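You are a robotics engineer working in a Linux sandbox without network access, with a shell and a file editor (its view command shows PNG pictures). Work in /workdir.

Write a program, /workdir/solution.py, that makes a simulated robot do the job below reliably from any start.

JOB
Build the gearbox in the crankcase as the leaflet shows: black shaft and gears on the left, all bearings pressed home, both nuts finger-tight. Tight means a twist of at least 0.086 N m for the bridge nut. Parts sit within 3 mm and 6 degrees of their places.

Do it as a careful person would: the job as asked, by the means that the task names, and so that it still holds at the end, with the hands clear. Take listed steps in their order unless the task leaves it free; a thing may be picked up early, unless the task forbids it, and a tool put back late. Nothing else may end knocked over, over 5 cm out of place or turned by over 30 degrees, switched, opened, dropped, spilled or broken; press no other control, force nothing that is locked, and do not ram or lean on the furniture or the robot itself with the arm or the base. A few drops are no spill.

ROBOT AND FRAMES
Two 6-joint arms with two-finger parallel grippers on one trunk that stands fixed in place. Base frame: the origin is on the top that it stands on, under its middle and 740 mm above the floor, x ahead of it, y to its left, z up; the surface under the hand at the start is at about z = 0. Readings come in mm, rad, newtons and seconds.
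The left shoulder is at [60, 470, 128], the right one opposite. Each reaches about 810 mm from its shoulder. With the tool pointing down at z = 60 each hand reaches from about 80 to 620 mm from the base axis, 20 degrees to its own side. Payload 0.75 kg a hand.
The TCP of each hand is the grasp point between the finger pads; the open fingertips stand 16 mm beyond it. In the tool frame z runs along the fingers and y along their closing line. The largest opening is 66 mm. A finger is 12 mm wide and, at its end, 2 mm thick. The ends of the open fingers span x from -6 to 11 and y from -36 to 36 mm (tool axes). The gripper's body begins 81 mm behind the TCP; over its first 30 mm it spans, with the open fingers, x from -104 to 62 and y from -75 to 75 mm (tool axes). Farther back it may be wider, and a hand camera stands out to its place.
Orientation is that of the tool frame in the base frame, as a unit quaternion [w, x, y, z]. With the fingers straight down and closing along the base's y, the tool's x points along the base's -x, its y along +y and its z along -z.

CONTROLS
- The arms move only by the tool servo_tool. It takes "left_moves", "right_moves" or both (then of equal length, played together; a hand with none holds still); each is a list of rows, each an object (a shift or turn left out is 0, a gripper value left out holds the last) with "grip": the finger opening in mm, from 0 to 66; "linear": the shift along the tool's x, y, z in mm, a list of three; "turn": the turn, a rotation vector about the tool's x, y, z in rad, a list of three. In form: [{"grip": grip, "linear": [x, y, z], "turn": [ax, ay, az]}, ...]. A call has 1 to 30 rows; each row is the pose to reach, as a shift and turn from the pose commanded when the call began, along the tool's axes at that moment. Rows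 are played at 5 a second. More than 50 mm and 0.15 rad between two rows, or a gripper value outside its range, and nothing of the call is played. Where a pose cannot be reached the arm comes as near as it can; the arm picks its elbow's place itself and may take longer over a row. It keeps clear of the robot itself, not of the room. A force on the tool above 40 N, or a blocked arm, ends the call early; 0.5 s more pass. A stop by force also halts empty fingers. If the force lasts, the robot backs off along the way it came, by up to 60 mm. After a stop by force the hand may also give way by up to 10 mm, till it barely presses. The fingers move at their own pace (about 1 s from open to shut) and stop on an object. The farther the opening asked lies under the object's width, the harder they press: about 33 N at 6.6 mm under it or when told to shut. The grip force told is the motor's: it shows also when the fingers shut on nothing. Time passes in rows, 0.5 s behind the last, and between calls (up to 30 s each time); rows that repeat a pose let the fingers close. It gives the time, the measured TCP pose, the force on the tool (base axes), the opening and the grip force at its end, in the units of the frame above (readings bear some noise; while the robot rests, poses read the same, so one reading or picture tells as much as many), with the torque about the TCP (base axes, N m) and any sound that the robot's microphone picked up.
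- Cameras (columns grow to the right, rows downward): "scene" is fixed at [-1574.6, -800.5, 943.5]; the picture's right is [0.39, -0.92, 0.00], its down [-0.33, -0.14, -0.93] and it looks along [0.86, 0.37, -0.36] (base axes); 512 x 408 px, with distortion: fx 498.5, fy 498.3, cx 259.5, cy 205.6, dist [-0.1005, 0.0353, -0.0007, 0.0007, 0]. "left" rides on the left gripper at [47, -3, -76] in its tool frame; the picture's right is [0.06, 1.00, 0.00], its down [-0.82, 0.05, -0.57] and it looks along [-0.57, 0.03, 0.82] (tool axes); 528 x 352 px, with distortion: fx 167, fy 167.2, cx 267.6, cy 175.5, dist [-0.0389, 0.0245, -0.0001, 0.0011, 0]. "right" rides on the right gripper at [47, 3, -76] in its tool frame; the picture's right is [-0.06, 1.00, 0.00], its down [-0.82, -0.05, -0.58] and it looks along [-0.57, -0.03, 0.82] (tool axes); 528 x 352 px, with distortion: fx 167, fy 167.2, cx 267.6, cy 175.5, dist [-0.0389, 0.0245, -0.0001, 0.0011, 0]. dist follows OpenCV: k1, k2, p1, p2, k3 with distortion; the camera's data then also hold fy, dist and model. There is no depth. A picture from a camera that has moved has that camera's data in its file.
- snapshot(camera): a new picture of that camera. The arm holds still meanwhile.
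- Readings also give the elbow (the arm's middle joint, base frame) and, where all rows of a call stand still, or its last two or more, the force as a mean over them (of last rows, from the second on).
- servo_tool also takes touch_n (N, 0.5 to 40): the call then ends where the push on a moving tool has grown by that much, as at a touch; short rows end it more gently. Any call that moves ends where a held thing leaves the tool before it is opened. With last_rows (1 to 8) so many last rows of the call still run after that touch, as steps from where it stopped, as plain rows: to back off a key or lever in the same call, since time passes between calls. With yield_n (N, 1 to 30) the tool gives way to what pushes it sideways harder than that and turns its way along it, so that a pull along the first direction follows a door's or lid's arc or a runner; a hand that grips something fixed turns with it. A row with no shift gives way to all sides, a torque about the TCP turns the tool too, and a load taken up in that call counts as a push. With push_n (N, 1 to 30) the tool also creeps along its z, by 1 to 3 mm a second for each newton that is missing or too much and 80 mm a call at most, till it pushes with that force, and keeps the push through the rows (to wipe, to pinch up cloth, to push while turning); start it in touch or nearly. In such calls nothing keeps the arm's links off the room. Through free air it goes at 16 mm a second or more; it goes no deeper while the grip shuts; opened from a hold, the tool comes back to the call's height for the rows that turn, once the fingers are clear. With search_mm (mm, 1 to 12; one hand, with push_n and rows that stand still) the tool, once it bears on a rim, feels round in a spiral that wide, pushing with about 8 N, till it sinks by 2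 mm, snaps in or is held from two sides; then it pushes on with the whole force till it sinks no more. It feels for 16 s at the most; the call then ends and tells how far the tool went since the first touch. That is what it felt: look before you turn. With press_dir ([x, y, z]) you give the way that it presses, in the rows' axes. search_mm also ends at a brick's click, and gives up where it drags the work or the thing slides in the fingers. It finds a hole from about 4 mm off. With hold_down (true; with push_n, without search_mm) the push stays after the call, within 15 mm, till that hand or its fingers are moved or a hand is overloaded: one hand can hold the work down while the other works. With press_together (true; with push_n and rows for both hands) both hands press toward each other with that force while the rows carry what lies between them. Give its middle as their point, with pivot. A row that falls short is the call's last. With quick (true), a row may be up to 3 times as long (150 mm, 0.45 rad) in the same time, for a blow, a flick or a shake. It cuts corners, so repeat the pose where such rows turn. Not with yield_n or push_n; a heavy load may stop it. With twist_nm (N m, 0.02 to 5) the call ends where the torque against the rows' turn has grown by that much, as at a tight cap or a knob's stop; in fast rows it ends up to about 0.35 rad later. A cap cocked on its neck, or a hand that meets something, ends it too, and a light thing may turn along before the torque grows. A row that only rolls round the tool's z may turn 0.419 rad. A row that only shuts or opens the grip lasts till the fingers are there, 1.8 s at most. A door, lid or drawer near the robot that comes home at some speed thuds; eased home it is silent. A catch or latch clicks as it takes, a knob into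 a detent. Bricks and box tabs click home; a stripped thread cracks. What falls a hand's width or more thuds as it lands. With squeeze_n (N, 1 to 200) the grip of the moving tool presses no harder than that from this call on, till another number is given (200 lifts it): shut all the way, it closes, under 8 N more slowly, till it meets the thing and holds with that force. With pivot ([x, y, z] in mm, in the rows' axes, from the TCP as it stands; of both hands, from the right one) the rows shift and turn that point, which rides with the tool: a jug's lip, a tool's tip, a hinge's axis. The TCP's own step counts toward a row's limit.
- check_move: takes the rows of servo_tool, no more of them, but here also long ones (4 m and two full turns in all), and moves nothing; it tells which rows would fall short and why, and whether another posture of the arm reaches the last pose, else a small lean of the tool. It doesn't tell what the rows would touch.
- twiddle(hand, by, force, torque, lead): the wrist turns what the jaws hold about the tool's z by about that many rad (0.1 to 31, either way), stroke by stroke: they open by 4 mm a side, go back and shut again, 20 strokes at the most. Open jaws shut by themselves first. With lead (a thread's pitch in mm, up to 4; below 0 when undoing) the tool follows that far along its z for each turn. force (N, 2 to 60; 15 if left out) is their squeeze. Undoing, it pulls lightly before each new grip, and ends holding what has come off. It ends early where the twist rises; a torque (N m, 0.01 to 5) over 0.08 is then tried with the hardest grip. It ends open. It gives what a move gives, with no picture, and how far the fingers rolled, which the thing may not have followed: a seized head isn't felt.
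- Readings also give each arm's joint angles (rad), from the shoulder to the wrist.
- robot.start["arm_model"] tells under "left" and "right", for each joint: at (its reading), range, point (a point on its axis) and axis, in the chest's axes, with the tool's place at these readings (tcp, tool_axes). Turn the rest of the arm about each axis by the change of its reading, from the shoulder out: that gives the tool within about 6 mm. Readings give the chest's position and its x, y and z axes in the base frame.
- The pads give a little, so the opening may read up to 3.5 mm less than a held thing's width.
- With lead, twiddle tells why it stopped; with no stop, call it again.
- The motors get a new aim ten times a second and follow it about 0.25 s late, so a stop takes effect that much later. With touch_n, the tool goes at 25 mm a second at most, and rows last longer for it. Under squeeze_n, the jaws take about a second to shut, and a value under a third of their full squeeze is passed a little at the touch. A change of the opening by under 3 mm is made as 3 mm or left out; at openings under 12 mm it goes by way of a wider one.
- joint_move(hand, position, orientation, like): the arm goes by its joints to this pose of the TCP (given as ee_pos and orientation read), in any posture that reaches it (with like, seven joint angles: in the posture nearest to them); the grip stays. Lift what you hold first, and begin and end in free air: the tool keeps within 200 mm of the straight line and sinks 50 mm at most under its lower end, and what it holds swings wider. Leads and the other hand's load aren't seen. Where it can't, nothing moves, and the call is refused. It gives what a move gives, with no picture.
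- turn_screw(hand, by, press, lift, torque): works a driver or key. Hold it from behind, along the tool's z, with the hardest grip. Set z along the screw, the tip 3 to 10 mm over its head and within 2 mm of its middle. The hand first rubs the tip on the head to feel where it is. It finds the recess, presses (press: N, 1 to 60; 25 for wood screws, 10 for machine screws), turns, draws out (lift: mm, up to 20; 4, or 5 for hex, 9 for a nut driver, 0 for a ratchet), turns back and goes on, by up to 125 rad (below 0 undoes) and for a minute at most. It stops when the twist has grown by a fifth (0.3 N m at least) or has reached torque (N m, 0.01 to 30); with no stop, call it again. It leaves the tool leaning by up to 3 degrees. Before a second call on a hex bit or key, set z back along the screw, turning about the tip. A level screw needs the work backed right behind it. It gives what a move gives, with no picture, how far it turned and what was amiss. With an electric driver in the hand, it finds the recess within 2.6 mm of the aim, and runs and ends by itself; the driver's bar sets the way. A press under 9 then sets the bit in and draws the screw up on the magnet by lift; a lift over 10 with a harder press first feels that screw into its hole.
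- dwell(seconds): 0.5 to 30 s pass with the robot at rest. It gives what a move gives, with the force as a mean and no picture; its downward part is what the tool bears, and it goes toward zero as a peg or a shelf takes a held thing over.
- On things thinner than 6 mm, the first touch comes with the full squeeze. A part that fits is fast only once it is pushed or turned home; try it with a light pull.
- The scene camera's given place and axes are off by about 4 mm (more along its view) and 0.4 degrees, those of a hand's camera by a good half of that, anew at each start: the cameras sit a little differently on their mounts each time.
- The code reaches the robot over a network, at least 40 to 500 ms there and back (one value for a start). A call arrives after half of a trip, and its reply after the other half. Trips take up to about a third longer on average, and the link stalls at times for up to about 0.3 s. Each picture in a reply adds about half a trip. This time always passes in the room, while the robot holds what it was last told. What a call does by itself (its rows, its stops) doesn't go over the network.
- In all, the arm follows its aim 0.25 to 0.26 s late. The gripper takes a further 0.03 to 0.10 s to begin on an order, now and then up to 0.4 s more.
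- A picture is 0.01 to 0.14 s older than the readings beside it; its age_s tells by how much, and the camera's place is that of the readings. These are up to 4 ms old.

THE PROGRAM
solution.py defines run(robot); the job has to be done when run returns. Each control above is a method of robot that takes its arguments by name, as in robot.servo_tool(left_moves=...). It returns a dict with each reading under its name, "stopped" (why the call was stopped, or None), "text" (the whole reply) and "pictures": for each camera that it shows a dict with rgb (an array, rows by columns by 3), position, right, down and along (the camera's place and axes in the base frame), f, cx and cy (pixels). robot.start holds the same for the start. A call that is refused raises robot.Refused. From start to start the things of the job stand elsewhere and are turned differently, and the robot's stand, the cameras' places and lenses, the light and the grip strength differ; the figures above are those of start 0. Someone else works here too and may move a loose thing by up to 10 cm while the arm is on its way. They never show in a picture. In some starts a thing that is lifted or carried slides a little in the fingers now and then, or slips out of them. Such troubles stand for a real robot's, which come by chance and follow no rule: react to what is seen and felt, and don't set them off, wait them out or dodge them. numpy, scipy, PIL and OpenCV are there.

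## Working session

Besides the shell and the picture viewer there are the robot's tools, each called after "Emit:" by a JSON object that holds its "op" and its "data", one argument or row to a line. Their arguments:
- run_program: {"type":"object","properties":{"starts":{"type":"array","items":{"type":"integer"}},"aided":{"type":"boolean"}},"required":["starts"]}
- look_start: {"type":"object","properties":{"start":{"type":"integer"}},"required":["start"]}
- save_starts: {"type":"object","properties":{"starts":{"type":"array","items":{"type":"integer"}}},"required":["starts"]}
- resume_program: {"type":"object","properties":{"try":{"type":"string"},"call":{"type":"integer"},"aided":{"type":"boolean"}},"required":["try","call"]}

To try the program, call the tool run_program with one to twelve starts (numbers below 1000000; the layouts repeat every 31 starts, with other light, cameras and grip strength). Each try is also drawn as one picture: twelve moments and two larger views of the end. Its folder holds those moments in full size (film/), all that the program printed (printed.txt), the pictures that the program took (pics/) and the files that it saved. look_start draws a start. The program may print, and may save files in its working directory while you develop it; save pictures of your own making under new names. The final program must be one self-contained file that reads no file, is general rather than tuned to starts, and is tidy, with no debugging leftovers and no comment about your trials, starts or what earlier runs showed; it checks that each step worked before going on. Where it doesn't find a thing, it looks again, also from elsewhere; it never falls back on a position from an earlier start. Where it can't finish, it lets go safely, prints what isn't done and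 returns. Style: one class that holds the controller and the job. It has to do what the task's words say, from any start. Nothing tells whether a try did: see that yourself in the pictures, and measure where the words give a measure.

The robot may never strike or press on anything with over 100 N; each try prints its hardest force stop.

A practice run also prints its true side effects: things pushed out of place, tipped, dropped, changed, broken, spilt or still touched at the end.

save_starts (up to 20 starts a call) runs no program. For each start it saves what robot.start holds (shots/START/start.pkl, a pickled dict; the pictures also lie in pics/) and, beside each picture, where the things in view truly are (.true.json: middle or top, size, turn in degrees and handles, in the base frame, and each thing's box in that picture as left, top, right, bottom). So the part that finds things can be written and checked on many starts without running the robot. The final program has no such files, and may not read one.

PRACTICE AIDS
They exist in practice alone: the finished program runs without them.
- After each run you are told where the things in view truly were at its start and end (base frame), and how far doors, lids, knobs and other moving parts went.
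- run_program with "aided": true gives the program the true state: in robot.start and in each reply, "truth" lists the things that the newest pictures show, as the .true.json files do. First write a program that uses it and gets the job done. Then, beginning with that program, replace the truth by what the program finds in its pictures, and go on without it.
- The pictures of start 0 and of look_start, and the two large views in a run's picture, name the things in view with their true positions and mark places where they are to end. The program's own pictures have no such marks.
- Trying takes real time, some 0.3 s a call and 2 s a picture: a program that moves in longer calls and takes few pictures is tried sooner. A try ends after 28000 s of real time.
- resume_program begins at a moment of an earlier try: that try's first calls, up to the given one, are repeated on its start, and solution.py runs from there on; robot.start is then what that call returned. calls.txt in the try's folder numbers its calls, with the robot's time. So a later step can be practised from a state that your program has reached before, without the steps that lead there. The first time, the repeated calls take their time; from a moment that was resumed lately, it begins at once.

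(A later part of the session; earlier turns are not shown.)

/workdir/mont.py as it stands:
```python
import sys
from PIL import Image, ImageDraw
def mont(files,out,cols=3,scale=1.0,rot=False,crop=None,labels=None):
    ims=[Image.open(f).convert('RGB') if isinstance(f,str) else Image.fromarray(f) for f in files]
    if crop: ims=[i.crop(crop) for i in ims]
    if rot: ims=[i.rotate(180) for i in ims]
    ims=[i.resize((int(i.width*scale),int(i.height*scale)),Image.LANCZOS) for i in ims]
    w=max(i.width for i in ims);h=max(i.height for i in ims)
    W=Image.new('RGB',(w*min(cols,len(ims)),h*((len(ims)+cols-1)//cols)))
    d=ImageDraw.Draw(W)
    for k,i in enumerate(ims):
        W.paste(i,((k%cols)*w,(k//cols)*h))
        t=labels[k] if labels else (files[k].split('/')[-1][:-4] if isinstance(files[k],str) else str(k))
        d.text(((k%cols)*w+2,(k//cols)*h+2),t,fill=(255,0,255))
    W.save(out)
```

Emit:
{"op": "run_program", "data": {
  "starts": [10],
  "aided": true
}}

```text
start 10: the program ran to its end; ended at 276 s after 190 calls; force stops 0; side effects: none; picture: runs/005_start10/film.png
truly, at the start (base frame, mm): main shaft middle [354.0, 311.0, 42.0], turned 119.0 degrees; output shaft middle [412.0, 221.0, 56.0], turned -92.0 degrees; white ringed silver gear middle [219.0, -167.0, 6.0], turned -88.0 degrees; red ringed black gear middle [204.0, 312.0, 6.0], turned 91.0 degrees; red ringed silver gear middle [401.0, -78.0, 6.0], turned -102.0 degrees; yellow ringed black gear middle [131.0, 308.0, 6.0], turned 60.0 degrees; yellow ringed silver gear middle [86.0, -167.0, 6.0], turned -108.0 degrees; blue ringed black gear middle [135.0, 206.0, 6.0], turned -47.0 degrees; blue ringed silver gear middle [147.0, -255.0, 6.0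], turned -17.0 degrees; brass spacer middle [420.0, 367.0, 4.0], turned 89.0 degrees; brass spacer middle [208.0, 503.0, 4.0], turned 165.0 degrees; bearing bridge middle [541.0, -202.0, 5.0], turned 165.0 degrees; front sprocket middle [368.0, -415.0, 6.0], turned -142.0 degrees; large bearing middle [345.0, 212.0, 5.0], turned -71.0 degrees; large bearing middle [256.0, 221.0, 5.0], turned 83.0 degrees; small bearing middle [292.0, 371.0, 4.0], turned -73.0 degrees
truly, at the end (base frame, mm): main shaft middle [354.0, 311.0, 42.0], turned 119.0 degrees; output shaft middle [412.0, 221.0, 56.0], turned -92.0 degrees; white ringed silver gear middle [219.0, -167.0, 6.0], turned -88.0 degrees; red ringed black gear middle [204.0, 312.0, 6.0], turned 91.0 degrees; red ringed silver gear middle [401.0, -78.0, 6.0], turned -102.0 degrees; yellow ringed black gear middle [131.0, 308.0, 6.0], turned 60.0 degrees; yellow ringed silver gear middle [86.0, -167.0, 6.0], turned -108.0 degrees; blue ringed black gear middle [135.0, 206.0, 6.0], turned -47.0 degrees; blue ringed silver gear middle [147.0, -255.0, 6.0], turned -17.0 degrees; brass spacer middle [420.0, 367.0, 4.0], turned 89.0 degrees; brass spacer middle [208.0, 503.0, 4.0], turned 165.0 degrees; bearing bridge middle [541.0, -202.0, 5.0], turned 165.0 degrees; front sprocket middle [368.0, -415.0, 6.0], turned -142.0 degrees; large bearing middle [345.0, 212.0, 5.0], turned -71.0 degrees; large bearing middle [256.0, 221.0, 5.0], turned 83.0 degrees; small bearing middle [292.0, 371.0, 4.0], turned -73.0 degrees
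```

```bash
cd /workdir; python3 -c "
from mont import *
import pickle
L=pickle.load(open('runs/005_start10/log.pkl','rb'))['log']
S=[l for l in L if l['tag']!='case' and 'hi' not in l['tag'].split() and 'shaft' not in l['tag']]
mont([l['pic']['rgb'] for l in S],'v/a.png',cols=4,rot=True,crop=(190,40,350,190),scale=3,labels=[l['tag'] for l in S])
S=[l for l in L if 'shaft' in l['tag']]
mont([l['pic']['rgb'] for l in S],'v/b.png',cols=4,rot=True,crop=(170,0,370,240),scale=2.5,labels=[l['tag'] for l in S])
print(L[3]['truth'][:3]); print(set(t['name'] for l in L for t in l['truth']))
"
```

```text
[{'name': 'main shaft', 'centre': [354.0, 311.0, 42.0], 'size': [28.0, 27.0, 83.0], 'yaw': 119.0, 'tilt': 0, 'foot_top_z': [0.0, 84.0]}, {'name': 'output shaft', 'centre': [412.0, 221.0, 56.0], 'size': [21.0, 21.0, 97.0], 'yaw': -92.0, 'tilt': 0, 'foot_top_z': [7.0, 104.0]}, {'name': 'white ringed silver gear', 'centre': [219.0, -167.0, 6.0], 'size': [61.0, 61.0, 12.0], 'yaw': -88.0, 'tilt': 0, 'foot_top_z': [0.0, 12.0]}]
{'yellow ringed black gear', 'main shaft', 'small bearing', 'output shaft', 'blue ringed black gear', 'red ringed silver gear', 'large bearing', 'red ringed black gear', 'front sprocket', 'blue ringed silver gear', 'white ringed silver gear', 'bearing bridge', 'brass spacer', 'yellow ringed silver gear'}
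```

View /workdir/v/a.png

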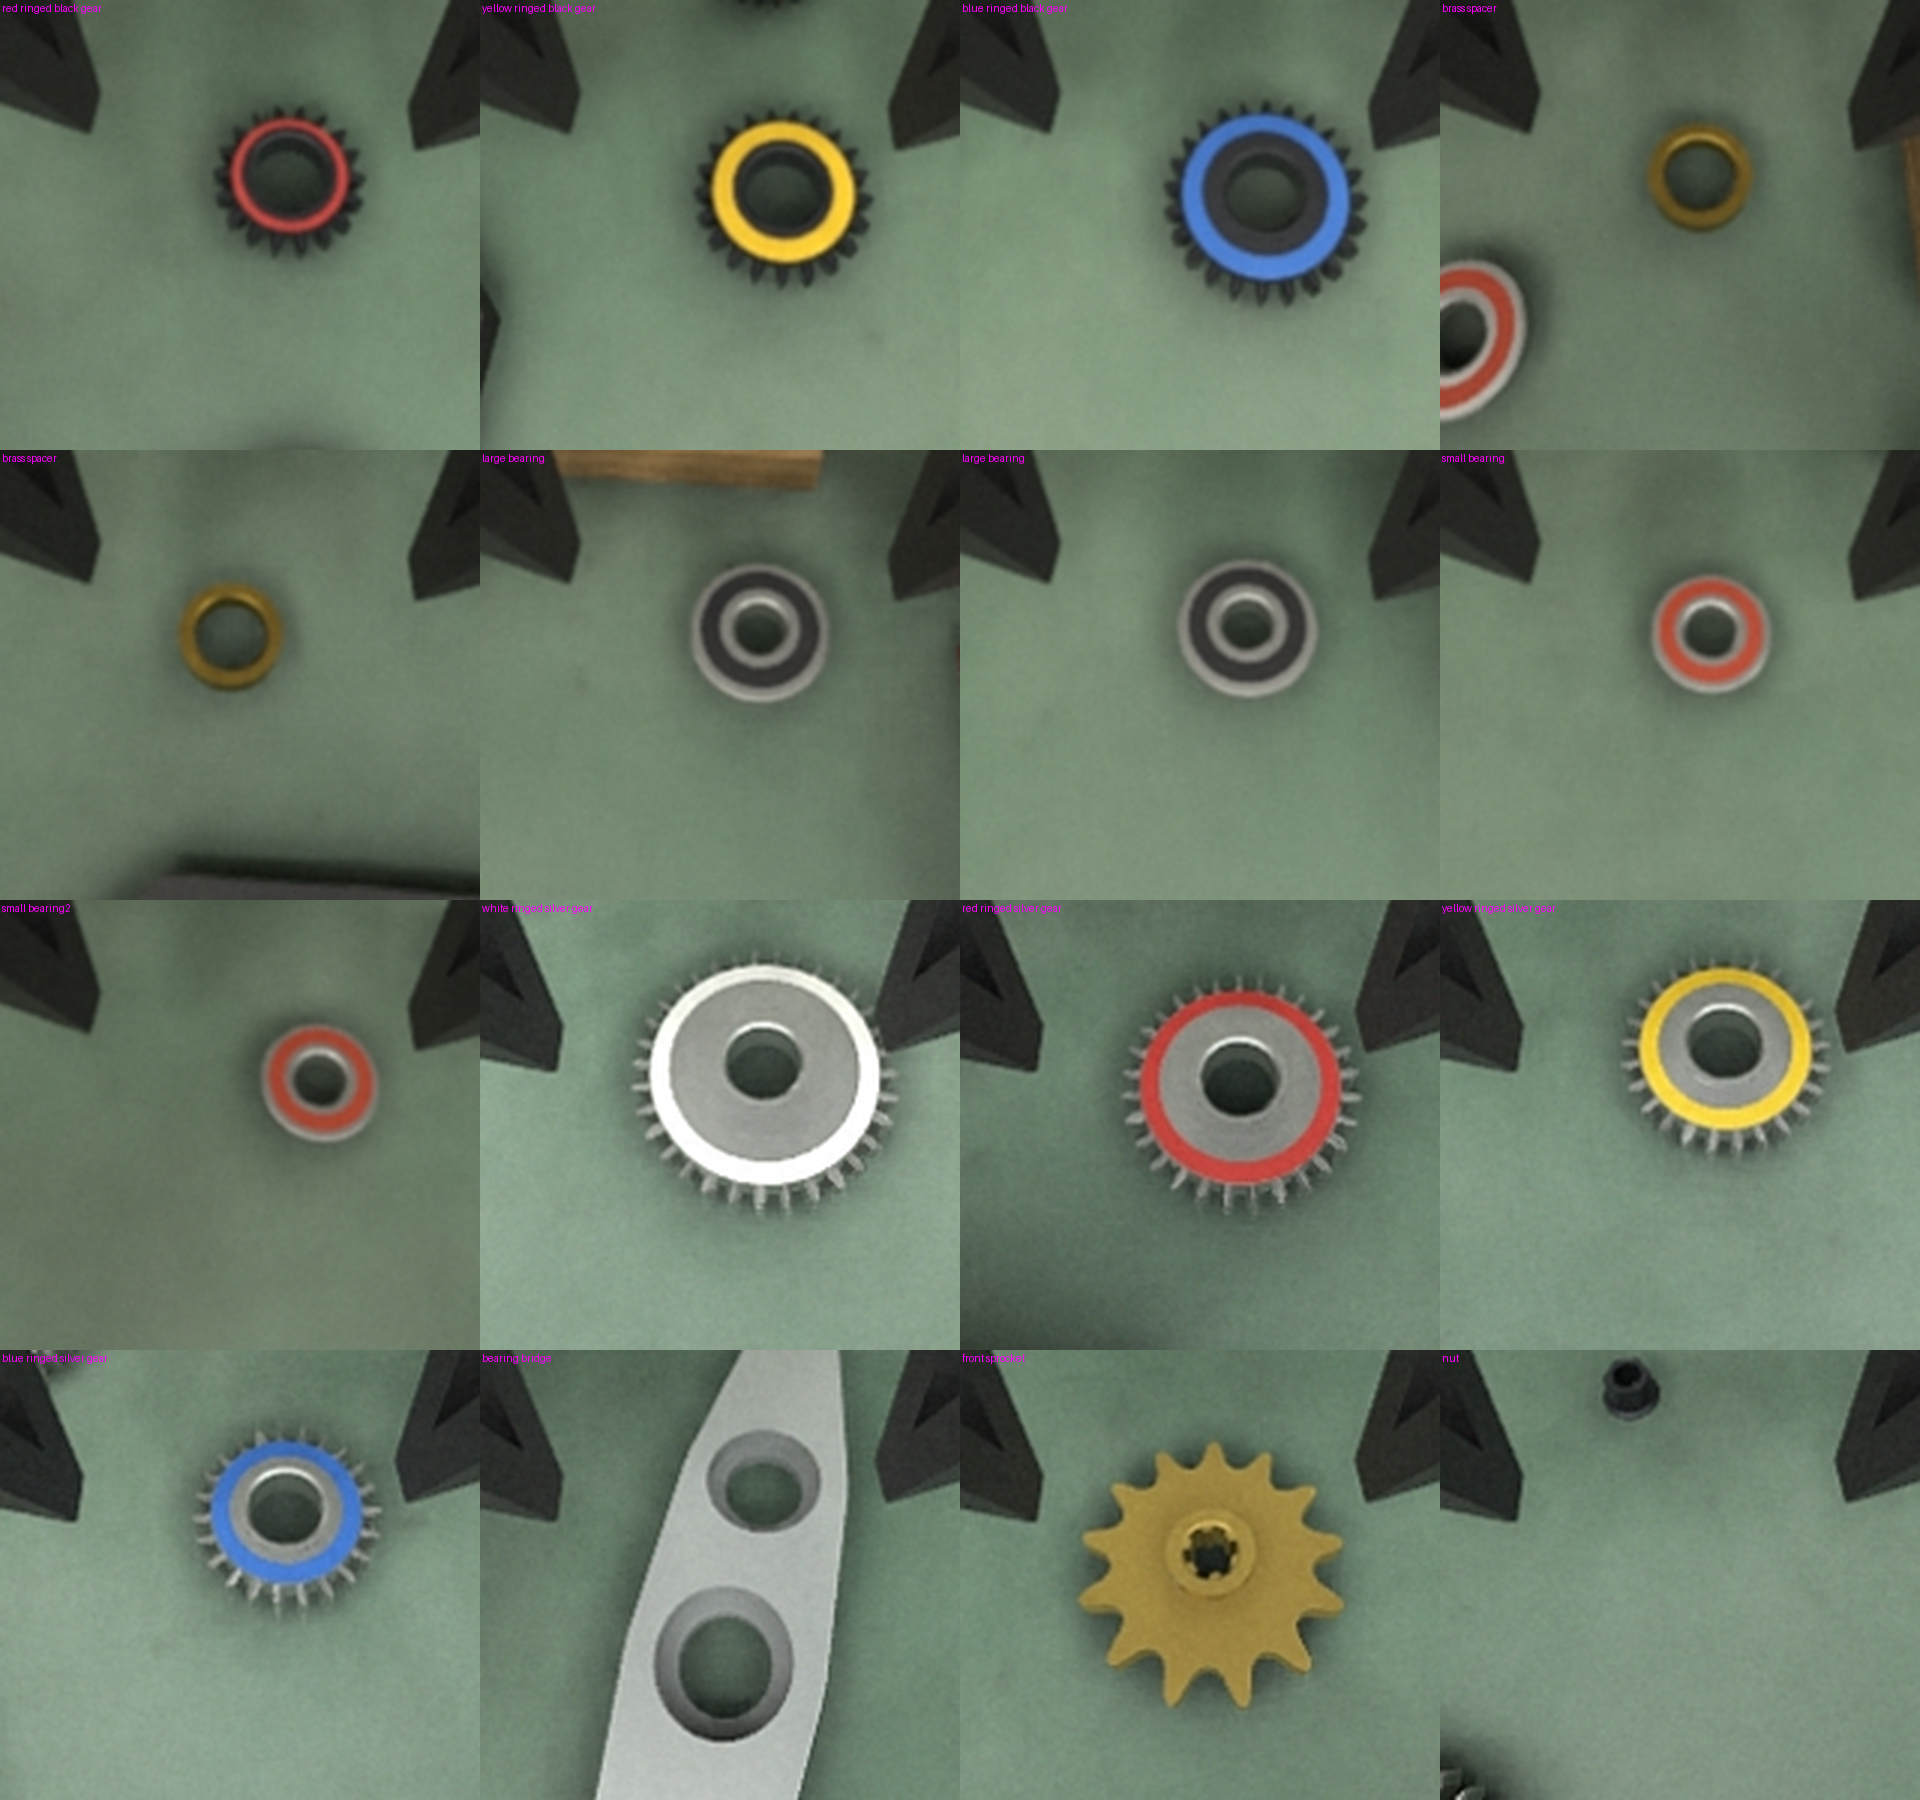

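View /workdir/v/b.png

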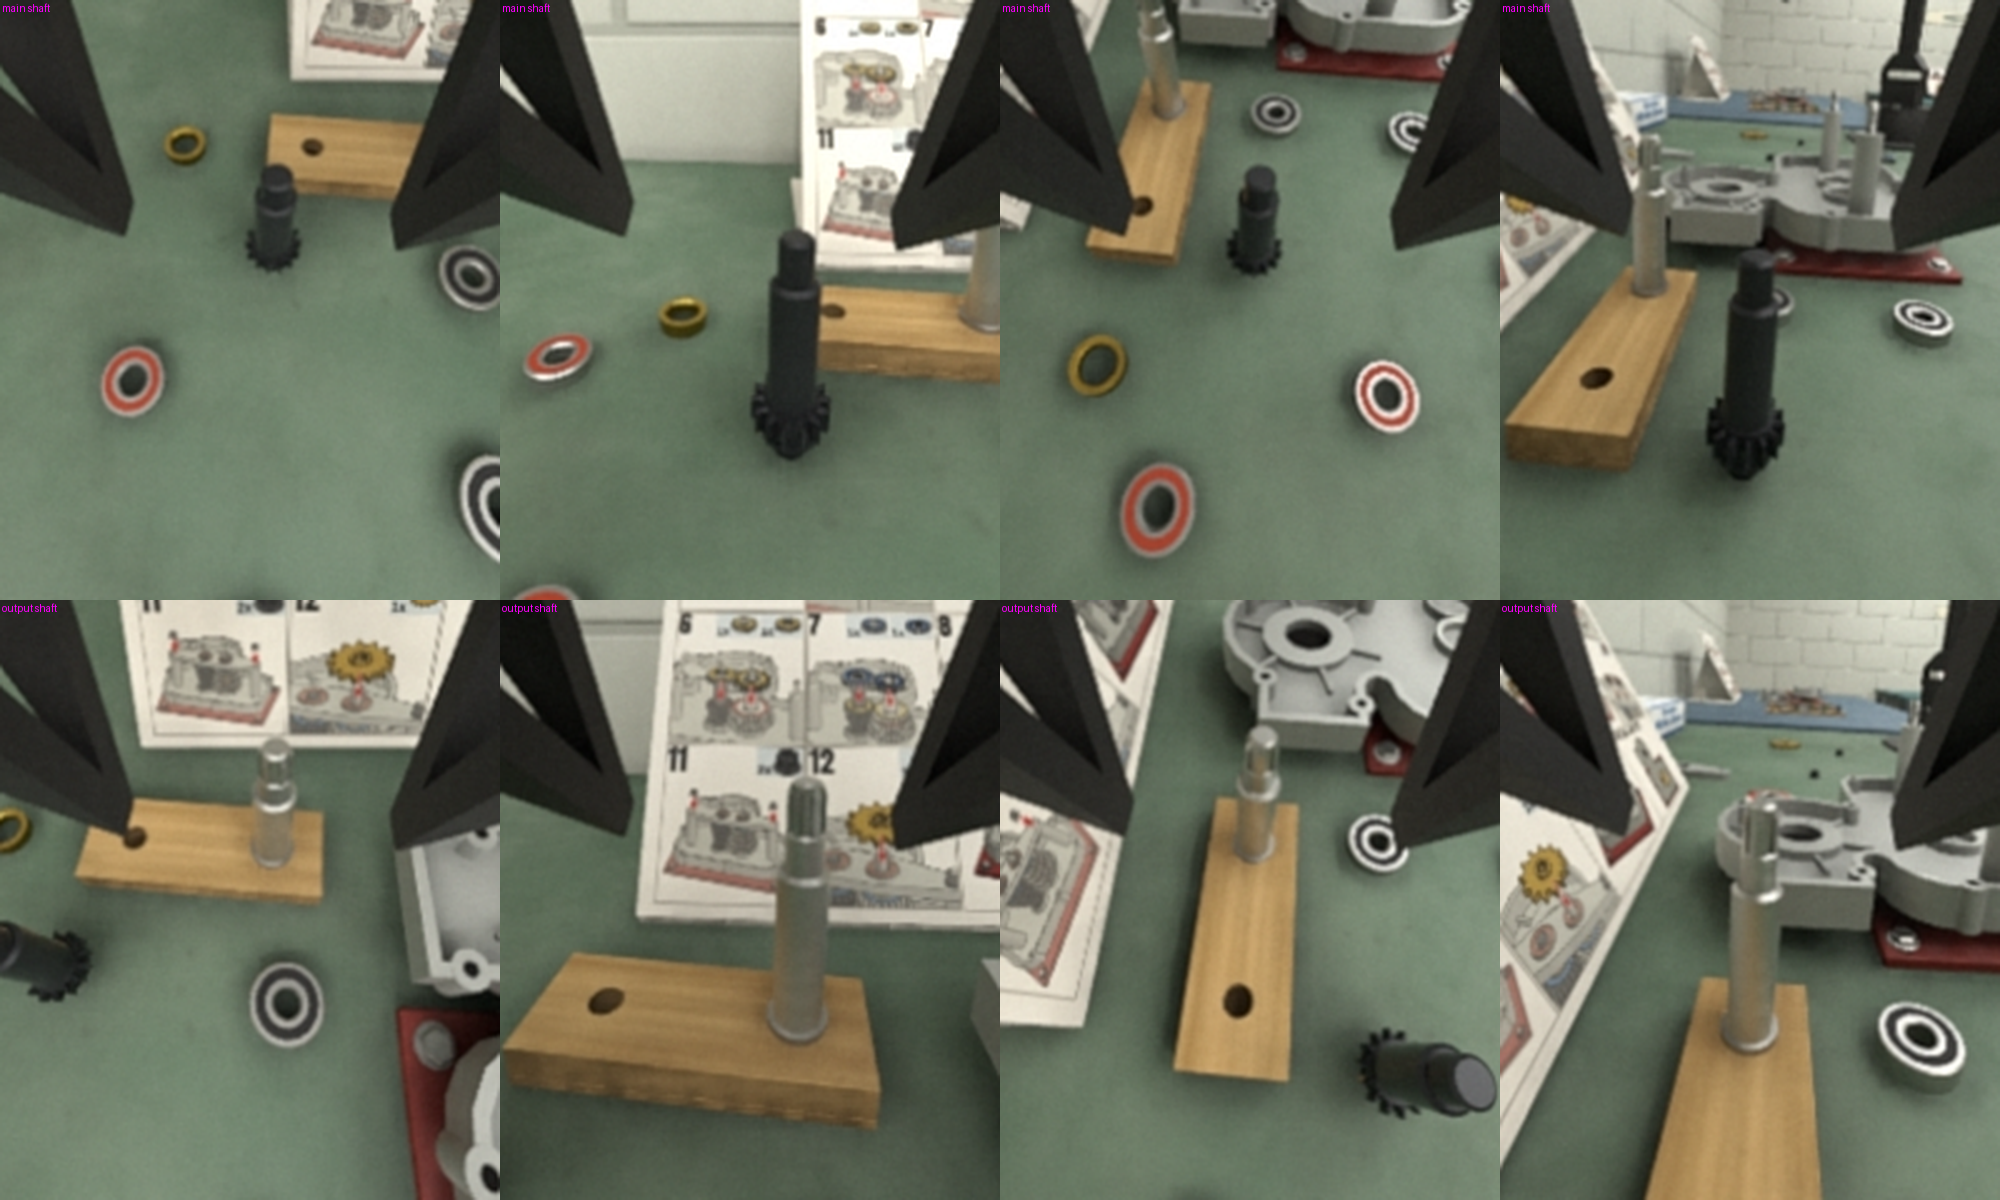

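```bash
cd /workdir; python3 -c "
from mont import *
import pickle
L=pickle.load(open('runs/005_start10/log.pkl','rb'))['log']
I=[i for i,l in enumerate(L) if l['tag']=='case']; print(I)
I=[I[k] for k in (1,2,3,7,10,11,15,18,27)]
mont([L[i]['pic']['rgb'] for i in I],'v/a.png',cols=3,rot=True,scale=1.25,labels=[str(i) for i in I])
"; sed -n 1,24p runs/005_start10/log.txt
```

```text
[26, 27, 28, 29, 30, 31, 32, 33, 34, 35, 36, 37, 38, 39, 40, 41, 56, 57, 58, 59, 60, 61, 62, 63, 64, 65, 66, 67, 68, 69, 70, 71]
go left [324. 311. 180.] err [1.4 2.2 1.6] [ 0.  -0.1 -0.1] None F [1.3, -1.5, 2.4]
go left [324. 311. 130.] err [0.5 0.2 1.9] [ 0.  -0.3  0.1] None F [0.7, -0.8, 2.5]
go left [319. 311. 140.] err [ 0.2 -1.2 -4.1] [0.8 0.3 0.3] None F [2.7, -2.9, 0.8]
go left [319. 311. 110.] err [-0.2 -2.6  3.4] [-0.5 -0.5 -0. ] None F [-0.2, -0.5, 2.8]
go left [319. 311. 180.] err [-3.7  2.8 -4.6] [ 0.2  0.6 -0.3] None F [-3.5, 2.0, -3.2]
go left [354. 341. 180.] err [1.6 0.  1.2] [-0.3 -0.   0.2] None F [-3.7, 1.7, -1.6]
go left [354. 341. 130.] err [1.1 0.2 3.4] [-0.1 -0.6  0.3] None F [-0.4, 0.6, 2.2]
go left [354. 346. 140.] err [ 1.9 -0.9 -0.6] [ 0.3 -0.2 -0.6] None F [0.6, -0.4, 1.3]
go left [354. 346. 110.] err [-2.1 -1.8  1.9] [-0.   0.2  0. ] None F [0.3, 0.0, 3.3]
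go left [354. 346. 180.] err [-0.2  4.2 -4.6] [-0.2  0.6  0.3] None F [-4.1, 1.3, -1.7]
go left [382. 221. 180.] err [-0.2 -1.4 -1.5] [ 0.2 -0.1 -0.3] None F [-5.2, 3.0, -1.3]
go left [382. 221. 130.] err [ 1.5 -2.8  3.9] [ 0.1 -0.2 -0.1] None F [0.4, -1.3, 2.2]
go left [377. 221. 140.] err [ 0.4  2.7 -5.9] [0.5 0.5 0.7] None F [3.4, -4.9, -0.5]
go left [377. 221. 110.] err [ 1.1 -0.9  5.8] [-0.6 -0.3 -0.2] None F [-0.9, -1.2, 2.1]
go left [377. 221. 180.] err [-3.3  0.9 -2.6] [ 0.2 -0.1 -0.1] None F [-3.7, 3.2, -1.9]
go left [412. 251. 180.] err [ 0.6 -2.  -0.7] [-0.1  0.2 -0. ] None F [1.4, -0.6, 1.6]
go left [412. 251. 130.] err [1.4 1.1 4.1] [-0.2 -0.2 -0.2] None F [0.6, 0.4, 2.2]
go left [412. 256. 140.] err [ 0.1 -0.9 -8.7] [ 0.7  0.9 -0.1] None F [6.4, -0.7, -0.1]
go left [412. 256. 110.] err [-0.1 -0.3  7.8] [-0.3 -0.7  0.1] None F [0.5, -0.4, 3.0]
go left [412. 256. 180.] err [-1.   2.3 -3.6] [-0.2  0.1  0.2] None F [-6.1, 2.5, -2.3]
go left [214. 312. 150.] err [ 2.5 -1.7  1.8] [ 0.  -0.1  0. ] None F [3.7, -3.5, 0.6]
go left [214. 312.  50.] err [-1.1 -1.3  0.9] [-0.3 -0.3  0.1] None F [0.5, 0.0, 1.8]
go left [214. 312.  42.] err [-0.6  0.1 -0.8] [0.1 0.  0. ] None F [-0.6, -0.1, 1.0]
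go left [214. 312. 150.] err [-0.6  1.9 -4.5] [0.9 0.7 0.1] None F [0.7, -0.6, -3.8]
```

View /workdir/v/a.png

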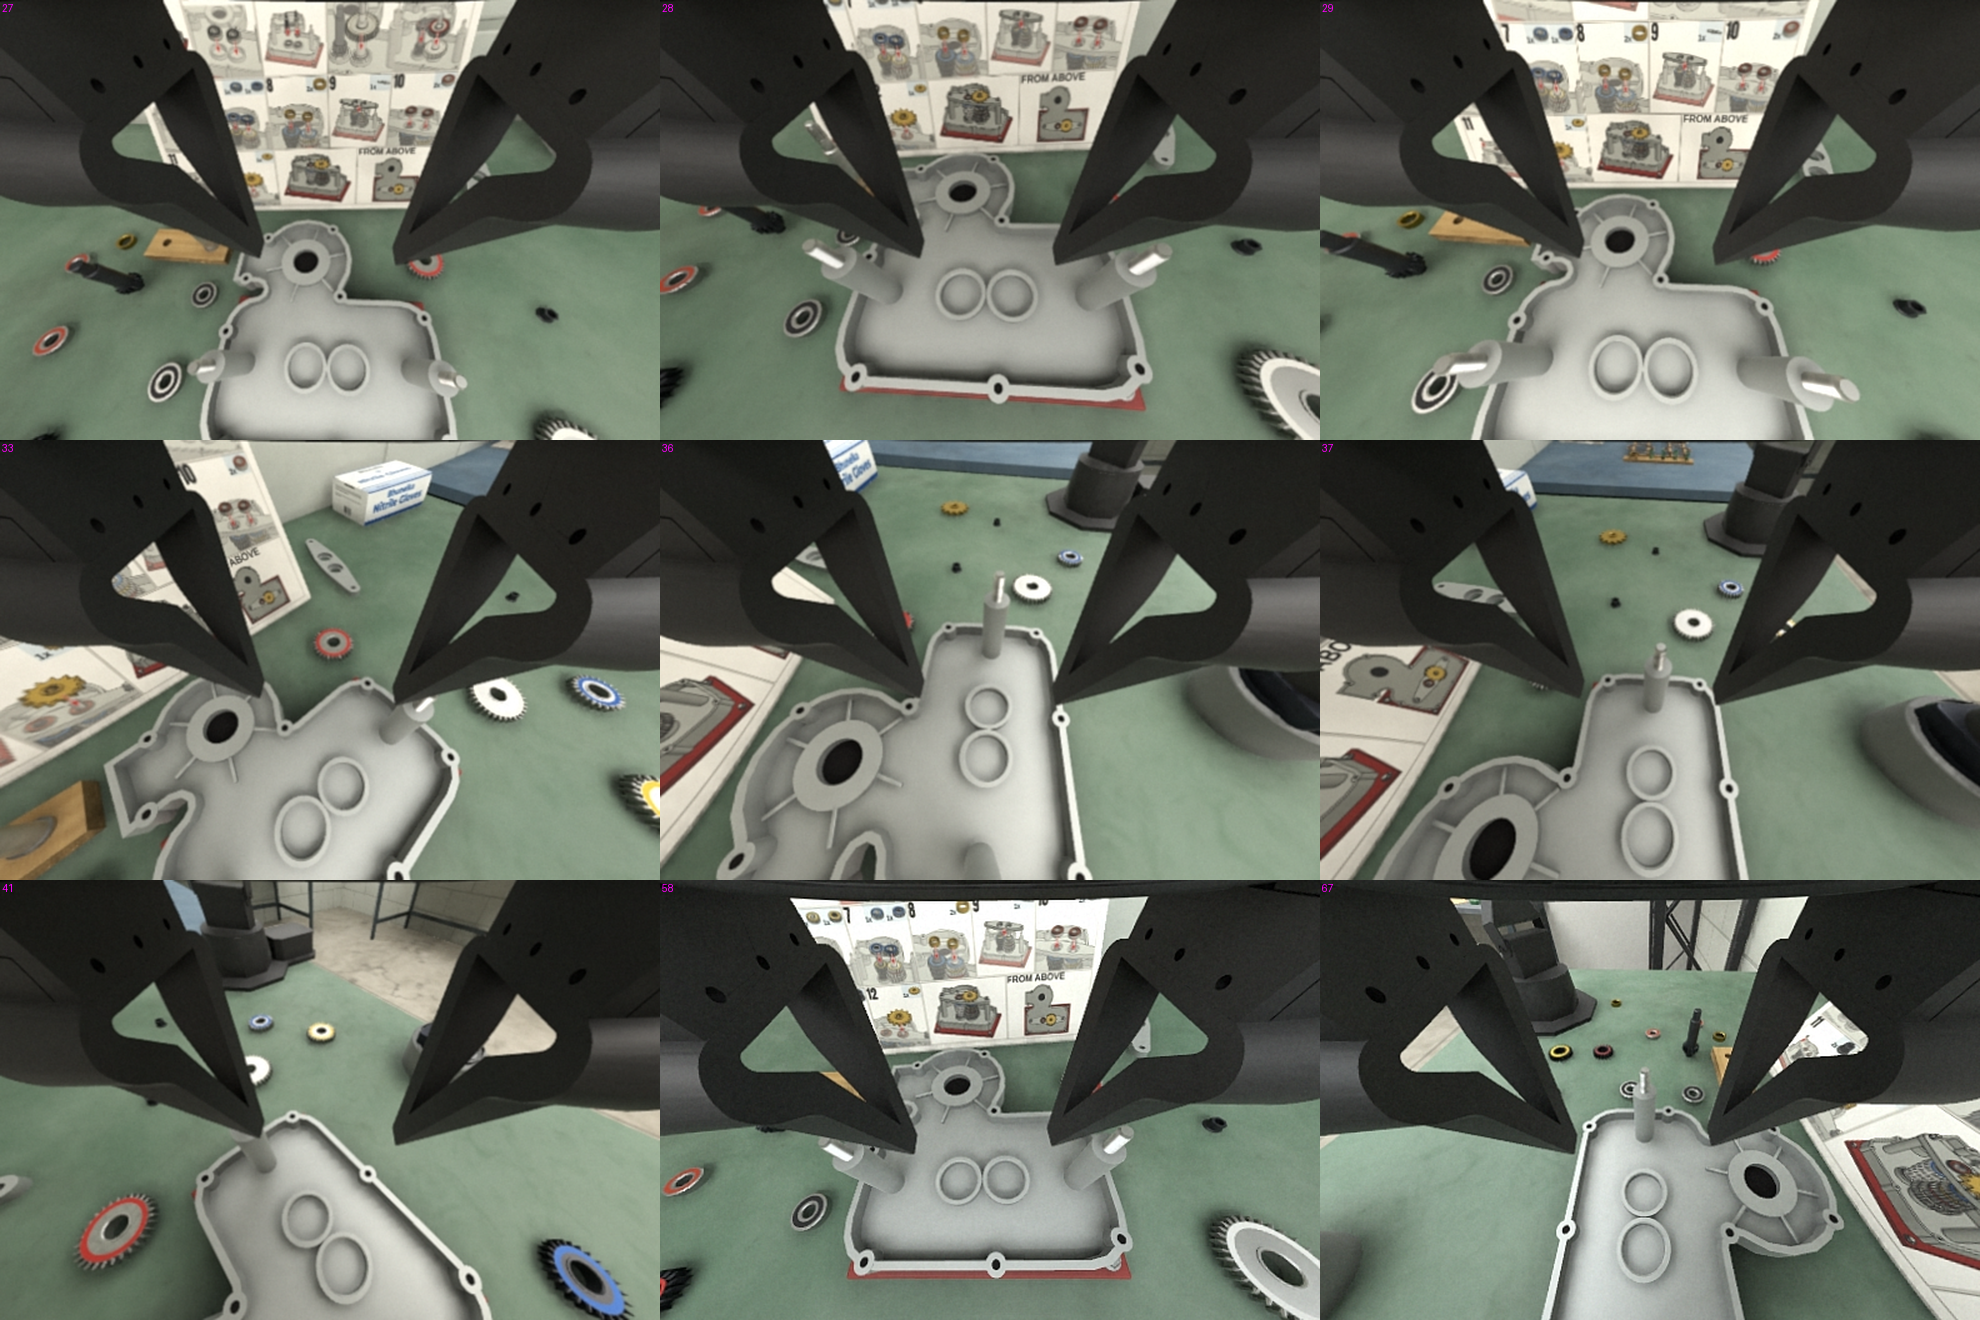

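```bash
cd /workdir; cat > geo.py <<'E'
import numpy as np, cv2, pickle
from scipy.spatial.transform import Rotation as Rot
from scipy.optimize import least_squares
from scipy import ndimage as ndi
def Rq(q): return Rot.from_quat([q[1],q[2],q[3],q[0]]).as_matrix()
def rv(w): return Rot.from_rotvec(w).as_matrix()
def lg(R): return Rot.from_matrix(R).as_rotvec()
def orth(R):
    u,_,vt=np.linalg.svd(R); return u@vt
class Cam:
    def __init__(s,pic):
        s.rgb=np.asarray(pic['rgb']); s.p=np.array(pic['position'],float)
        s.R=orth(np.array([pic['right'],pic['down'],pic['along']],float).T)
        s.f=np.array([pic['f'],pic.get('fy',pic['f'])]); s.c=np.array([pic['cx'],pic['cy']]); s.d=np.array(pic['dist'],float)
    def dist(s,n):
        k1,k2,p1,p2,k3=s.d; x,y=n[...,0],n[...,1]; r=x*x+y*y; g=1+r*(k1+r*(k2+r*k3))
        return np.stack([x*g+2*p1*x*y+p2*(r+2*x*x),y*g+p1*(r+2*y*y)+2*p2*x*y],-1)
    def proj(s,X,p=None,R=None):
        q=(np.asarray(X,float)-(s.p if p is None else p))@(s.R if R is None else R)
        z=np.maximum(q[...,2:],1e-3); n=np.clip(q[...,:2]/z,-4,4)
        return s.dist(n)*s.f+s.c
    def ray(s,uv):
        t=(np.asarray(uv,float)-s.c)/s.f; n=t.copy()
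        for _ in range(25): n=n+0.7*(t-s.dist(n))
        return np.concatenate([n,np.ones(n.shape[:-1]+(1,))],-1)
    def plane(s,uv,z):
        d=s.ray(uv)@s.R.T; return s.p+d*((z-s.p[2])/d[...,2:])
    def ortho(s,cx,cy,z,half,res,img=None):
        g=np.arange(-half,half+res/2,res); X,Y=np.meshgrid(cx-g,cy-g,indexing='ij')
        uv=s.proj(np.stack([X,Y,np.full_like(X,z)],-1)).astype(np.float32)
        return cv2.remap(s.rgb if img is None else img,uv[...,0],uv[...,1],cv2.INTER_CUBIC)
def fk(m,q):
    R=np.eye(3);t=np.zeros(3);ax=[];pt=[]
    for j in range(7):
        a=np.array(m['axis'][j]);p=np.array(m['point'][j])
        if not a.any(): ax.append(a);pt.append(p);continue
        a=a/np.linalg.norm(a); ax.append(R@a);pt.append(R@p+t)
        Q=rv(a*(q[j]-m['at'][j])); t=t+R@(p-Q@p); R=R@Q
    o=np.array([0,0,128.])
    return R@np.array(m['tcp'])+t+o,R@orth(np.array(m['tool_axes']).T),np.array(ax),np.array(pt)+o
E
cat > an1.py <<'E'
from geo import *
D=pickle.load(open('runs/005_start10/log.pkl','rb'));L=D['log']
for l in L[::6]:
    h=l['hand'];r=l['read'];c=Cam(l['pic'])
    p,R,_,_=fk(D['start']['arm_model'][h],r[h+'_joint angles'])
    P=np.array(r[h+'_ee_pos']);Q=Rq(r[h+'_orientation'])
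    print(h,np.round(p-P,1),np.round(np.degrees(lg(R@Q.T)),2),np.round(Q.T@(c.p-P),1),np.round(np.degrees(lg(Q.T@c.R)),2),np.round(r[h+'_joint angles'],2))
import matplotlib
E
python3 an1.py
```

```text
left [-0.5 -0.1 -0.6] [ 0.16  0.03 -0.12] [ 47.2  -3.5 -75. ] [-28.21 -26.46  83.62] [ 0.55 -0.11  0.    2.03 -0.    1.22  0.55]
left [0.3 0.  0.3] [0.07 0.02 0.07] [ 46.4  -2.7 -74.9] [-27.95 -26.4   83.56] [ 0.55  0.22  0.    1.6   0.    1.32 -1.02]
left [ 0.  -0.1  0. ] [-0.07  0.    0.04] [ 47.   -3.7 -75.1] [-27.99 -26.4   83.63] [ 1.26 -0.24  0.    2.08  0.    1.3   1.26]
left [-0.2 -0.6  0.2] [-0.12 -0.07 -0.08] [ 47.2  -3.1 -75.3] [-28.07 -26.48  83.64] [ 0.72  0.13  0.    1.66 -0.01  1.36  0.72]
left [ 0.3 -0.1  0.2] [-0.02  0.05  0.02] [ 46.7  -3.3 -75.2] [-27.99 -26.37  83.59] [ 0.12 -0.05  0.    1.88  0.01  1.3   0.11]
left [-0.1  0.2 -0.3] [ 0.14 -0.05 -0.09] [ 46.6  -3.3 -75.3] [-28.11 -26.43  83.71] [ 1.1   0.48  0.    1.01 -0.    1.67  0.32]
left [-0.3 -0.2  0.2] [-0.07 -0.07 -0.1 ] [ 46.7  -2.9 -75.1] [-28.11 -26.46  83.62] [ 1.1   0.48  0.    1.21 -0.    1.47 -0.46]
right [-0.  -0.  -0.2] [-0.11  0.1   0.04] [ 47.3   3.6 -76. ] [-26.74 -28.47  90.21] [ 1.06 -0.01  0.    1.82 -0.    1.32  1.06]
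right [-0.1 -0.2 -0.1] [ 0.07  0.01 -0.  ] [ 47.7   3.1 -75.7] [-26.89 -28.43  90.26] [ 1.14 -0.38  0.    2.21  0.01  1.29  1.14]
right [-0.2  0.2  0. ] [0.07 0.01 0.02] [ 47.6   3.2 -76.1] [-26.93 -28.49  90.27] [ 0.79 -0.05  0.    1.88 -0.02  1.3   0.79]
right [ 0.1 -0.3 -0.6] [-0.14  0.05 -0.02] [ 47.6   3.3 -76.3] [-26.86 -28.42  90.05] [1.12 0.97 0.   0.27 0.   1.91 0.9 ]
right [0.2 0.  0.1] [ 0.1  -0.04  0.03] [ 47.2   3.1 -76.2] [-26.96 -28.42  90.23] [ 1.16  0.83  0.    0.61  0.    1.72 -0.41]Traceback (most recent call last):
  File "/workdir/an1.py", line 8, in <module>
    import matplotlib
ModuleNotFoundError: No module named 'matplotlib'
```

```bash
cd /workdir; cat > an2.py <<'E'
from geo import *
from mont import *
D=pickle.load(open('runs/005_start10/log.pkl','rb'));L=D['log']
ims=[]
for i in (26,28,36,56,58,66):
    c=Cam(L[i]['pic']); ims.append(c.ortho(320,40,45,160,0.5))
mont(ims,'v/a.png',cols=3)
E
python3 an2.py
```

```text
(no output)
```

View /workdir/v/a.png

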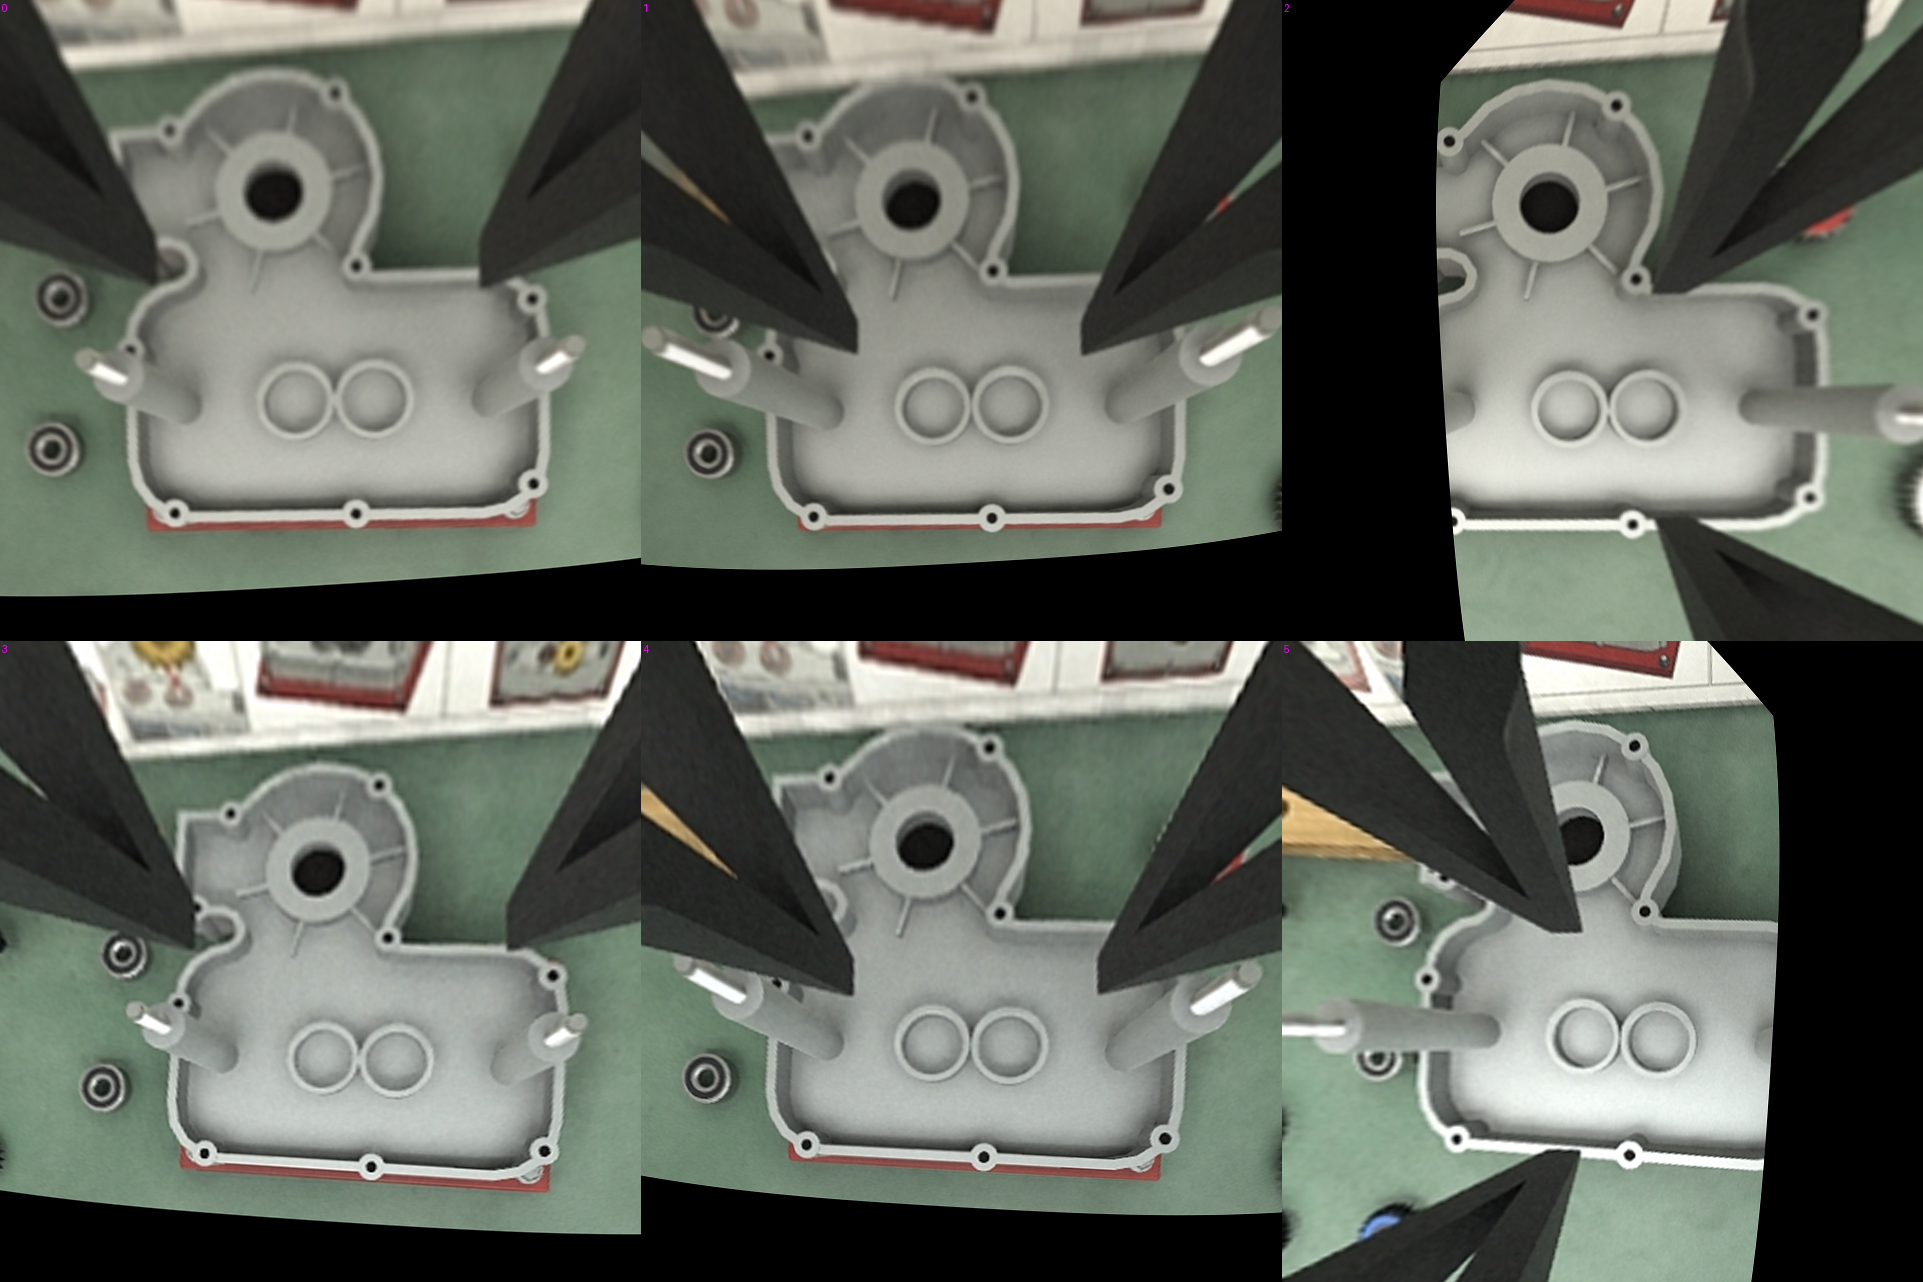

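```bash
cd /workdir; cat > an3.py <<'E'
from geo import *
from mont import *
D=pickle.load(open('runs/005_start10/log.pkl','rb'));L=D['log']
T=D['start']['truth']
# radial profiles of the parts
for i,l in enumerate(L):
    t=l['tag']
    if t=='case' or 'shaft' in t or t.endswith(' hi') or t in('nut','small bearing2','bearing bridge'): continue
    c=Cam(l['pic']); P=l['read'][l['hand']+'_ee_pos']
    th=min([x for x in T if x['name']==t],key=lambda x:np.hypot(x['centre'][0]-P[0],x['centre'][1]-P[1]))
    print(i,t,th['centre'],np.round(c.proj([th['centre'][0],th['centre'][1],th['foot_top_z'][1]])))
E
cat > ba0.py <<'E'
from geo import *
from mont import *
D=pickle.load(open('runs/005_start10/log.pkl','rb'));L=D['log']
H=np.array([[224,112.5],[223.5,22],[238,-66.5],[330.5,-66],[347,21.5],[433.5,32.5],[414.5,115],[366,127],[305,134.5]])
def holes(c,z=45):
    o=c.ortho(320,40,z,160,0.5).astype(np.float32).mean(2)
    g=np.arange(-12,13)*0.5; r=np.hypot(*np.meshgrid(g,g))
    t=cv2.GaussianBlur((r>2.6).astype(np.float32),(0,0),1.3); m=(r<6).astype(np.float32)
    s=np.nan_to_num(cv2.matchTemplate(o,t,cv2.TM_CCOEFF_NORMED,mask=m),nan=0,posinf=0,neginf=0)
    con=cv2.filter2D(o,-1,((r>3.5)&(r<5.5))/((r>3.5)&(r<5.5)).sum()-(r<1.5)/(r<1.5).sum())[12:-12,12:-12]
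    s[con<45]=0
    out=[]
    for a,b in zip(*np.nonzero((s==ndi.maximum_filter(s,15))&(s>0.8))):
        if not(0<a<s.shape[0]-1 and 0<b<s.shape[1]-1): continue
        da=(s[a+1,b]-s[a-1,b])/2/(2*s[a,b]-s[a+1,b]-s[a-1,b]); db=(s[a,b+1]-s[a,b-1])/2/(2*s[a,b]-s[a,b+1]-s[a,b-1])
        out.append([480-(a+12+da)*.5,200-(b+12+db)*.5,z])
    return np.array(out)
obs={}
for i,l in enumerate(L):
    if l['tag']!='case': continue
    c=Cam(l['pic']); X=holes(c)
    best=None
    for x in X:
        for h in H:
            d=x[:2]-h
            if np.hypot(*d)>35: continue
            e=np.linalg.norm(X[:,None,:2]-d-H[None],axis=2); n=(e.min(0)<16).sum()-e.min(0).clip(0,16).sum()/1000
            if best is None or n>best[0]: best=(n,e)
    e=best[1]; obs[i]=[(k,c.proj(X[e[:,k].argmin()])) for k in range(9) if e[:,k].min()<16]
    print(i,len(X),[k for k,_ in obs[i]])
pickle.dump(obs,open('v/holes.pkl','wb'))
E
python3 ba0.py | tr '\n' ';'
```

```text
26 8 [0, 1, 2, 3, 4, 5, 6, 8];27 6 [3, 4, 5, 6, 7, 8];28 7 [0, 1, 2, 4, 5, 6, 8];29 5 [3, 4, 5, 7, 8];30 7 [1, 2, 3, 4, 6, 7, 8];31 7 [1, 2, 3, 4, 5, 6, 7];32 5 [1, 3, 4, 6, 7];33 5 [2, 3, 4, 6, 7];34 7 [0, 1, 2, 3, 4, 5, 6];35 5 [1, 2, 3, 4, 5];36 6 [1, 2, 3, 4, 5, 6];37 5 [1, 2, 3, 4, 5];38 5 [0, 1, 2, 3, 4];39 5 [0, 1, 2, 3, 4];40 4 [0, 1, 2, 4];41 5 [0, 1, 2, 3, 4];56 8 [0, 1, 2, 3, 4, 5, 6, 8];57 8 [0, 1, 2, 3, 4, 5, 6, 8];58 6 [0, 1, 2, 4, 5, 6];59 6 [3, 4, 5, 8];60 7 [0, 3, 4, 5, 6, 7, 8];61 7 [0, 3, 4, 5, 6, 7, 8];62 6 [0, 1, 3, 6, 7, 8];63 10 [1, 3, 4, 7, 8];64 7 [0, 1, 3, 4, 6, 7, 8];65 7 [0, 1, 3, 4, 6, 7, 8];66 6 [0, 1, 4, 5, 8];67 6 [0, 1, 4, 5, 8];68 6 [0, 1, 4, 5, 6, 8];69 6 [0, 1, 4, 5, 6, 8];70 6 [0, 1, 2, 4, 6, 7];71 4 [0, 1, 7, 8];
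```

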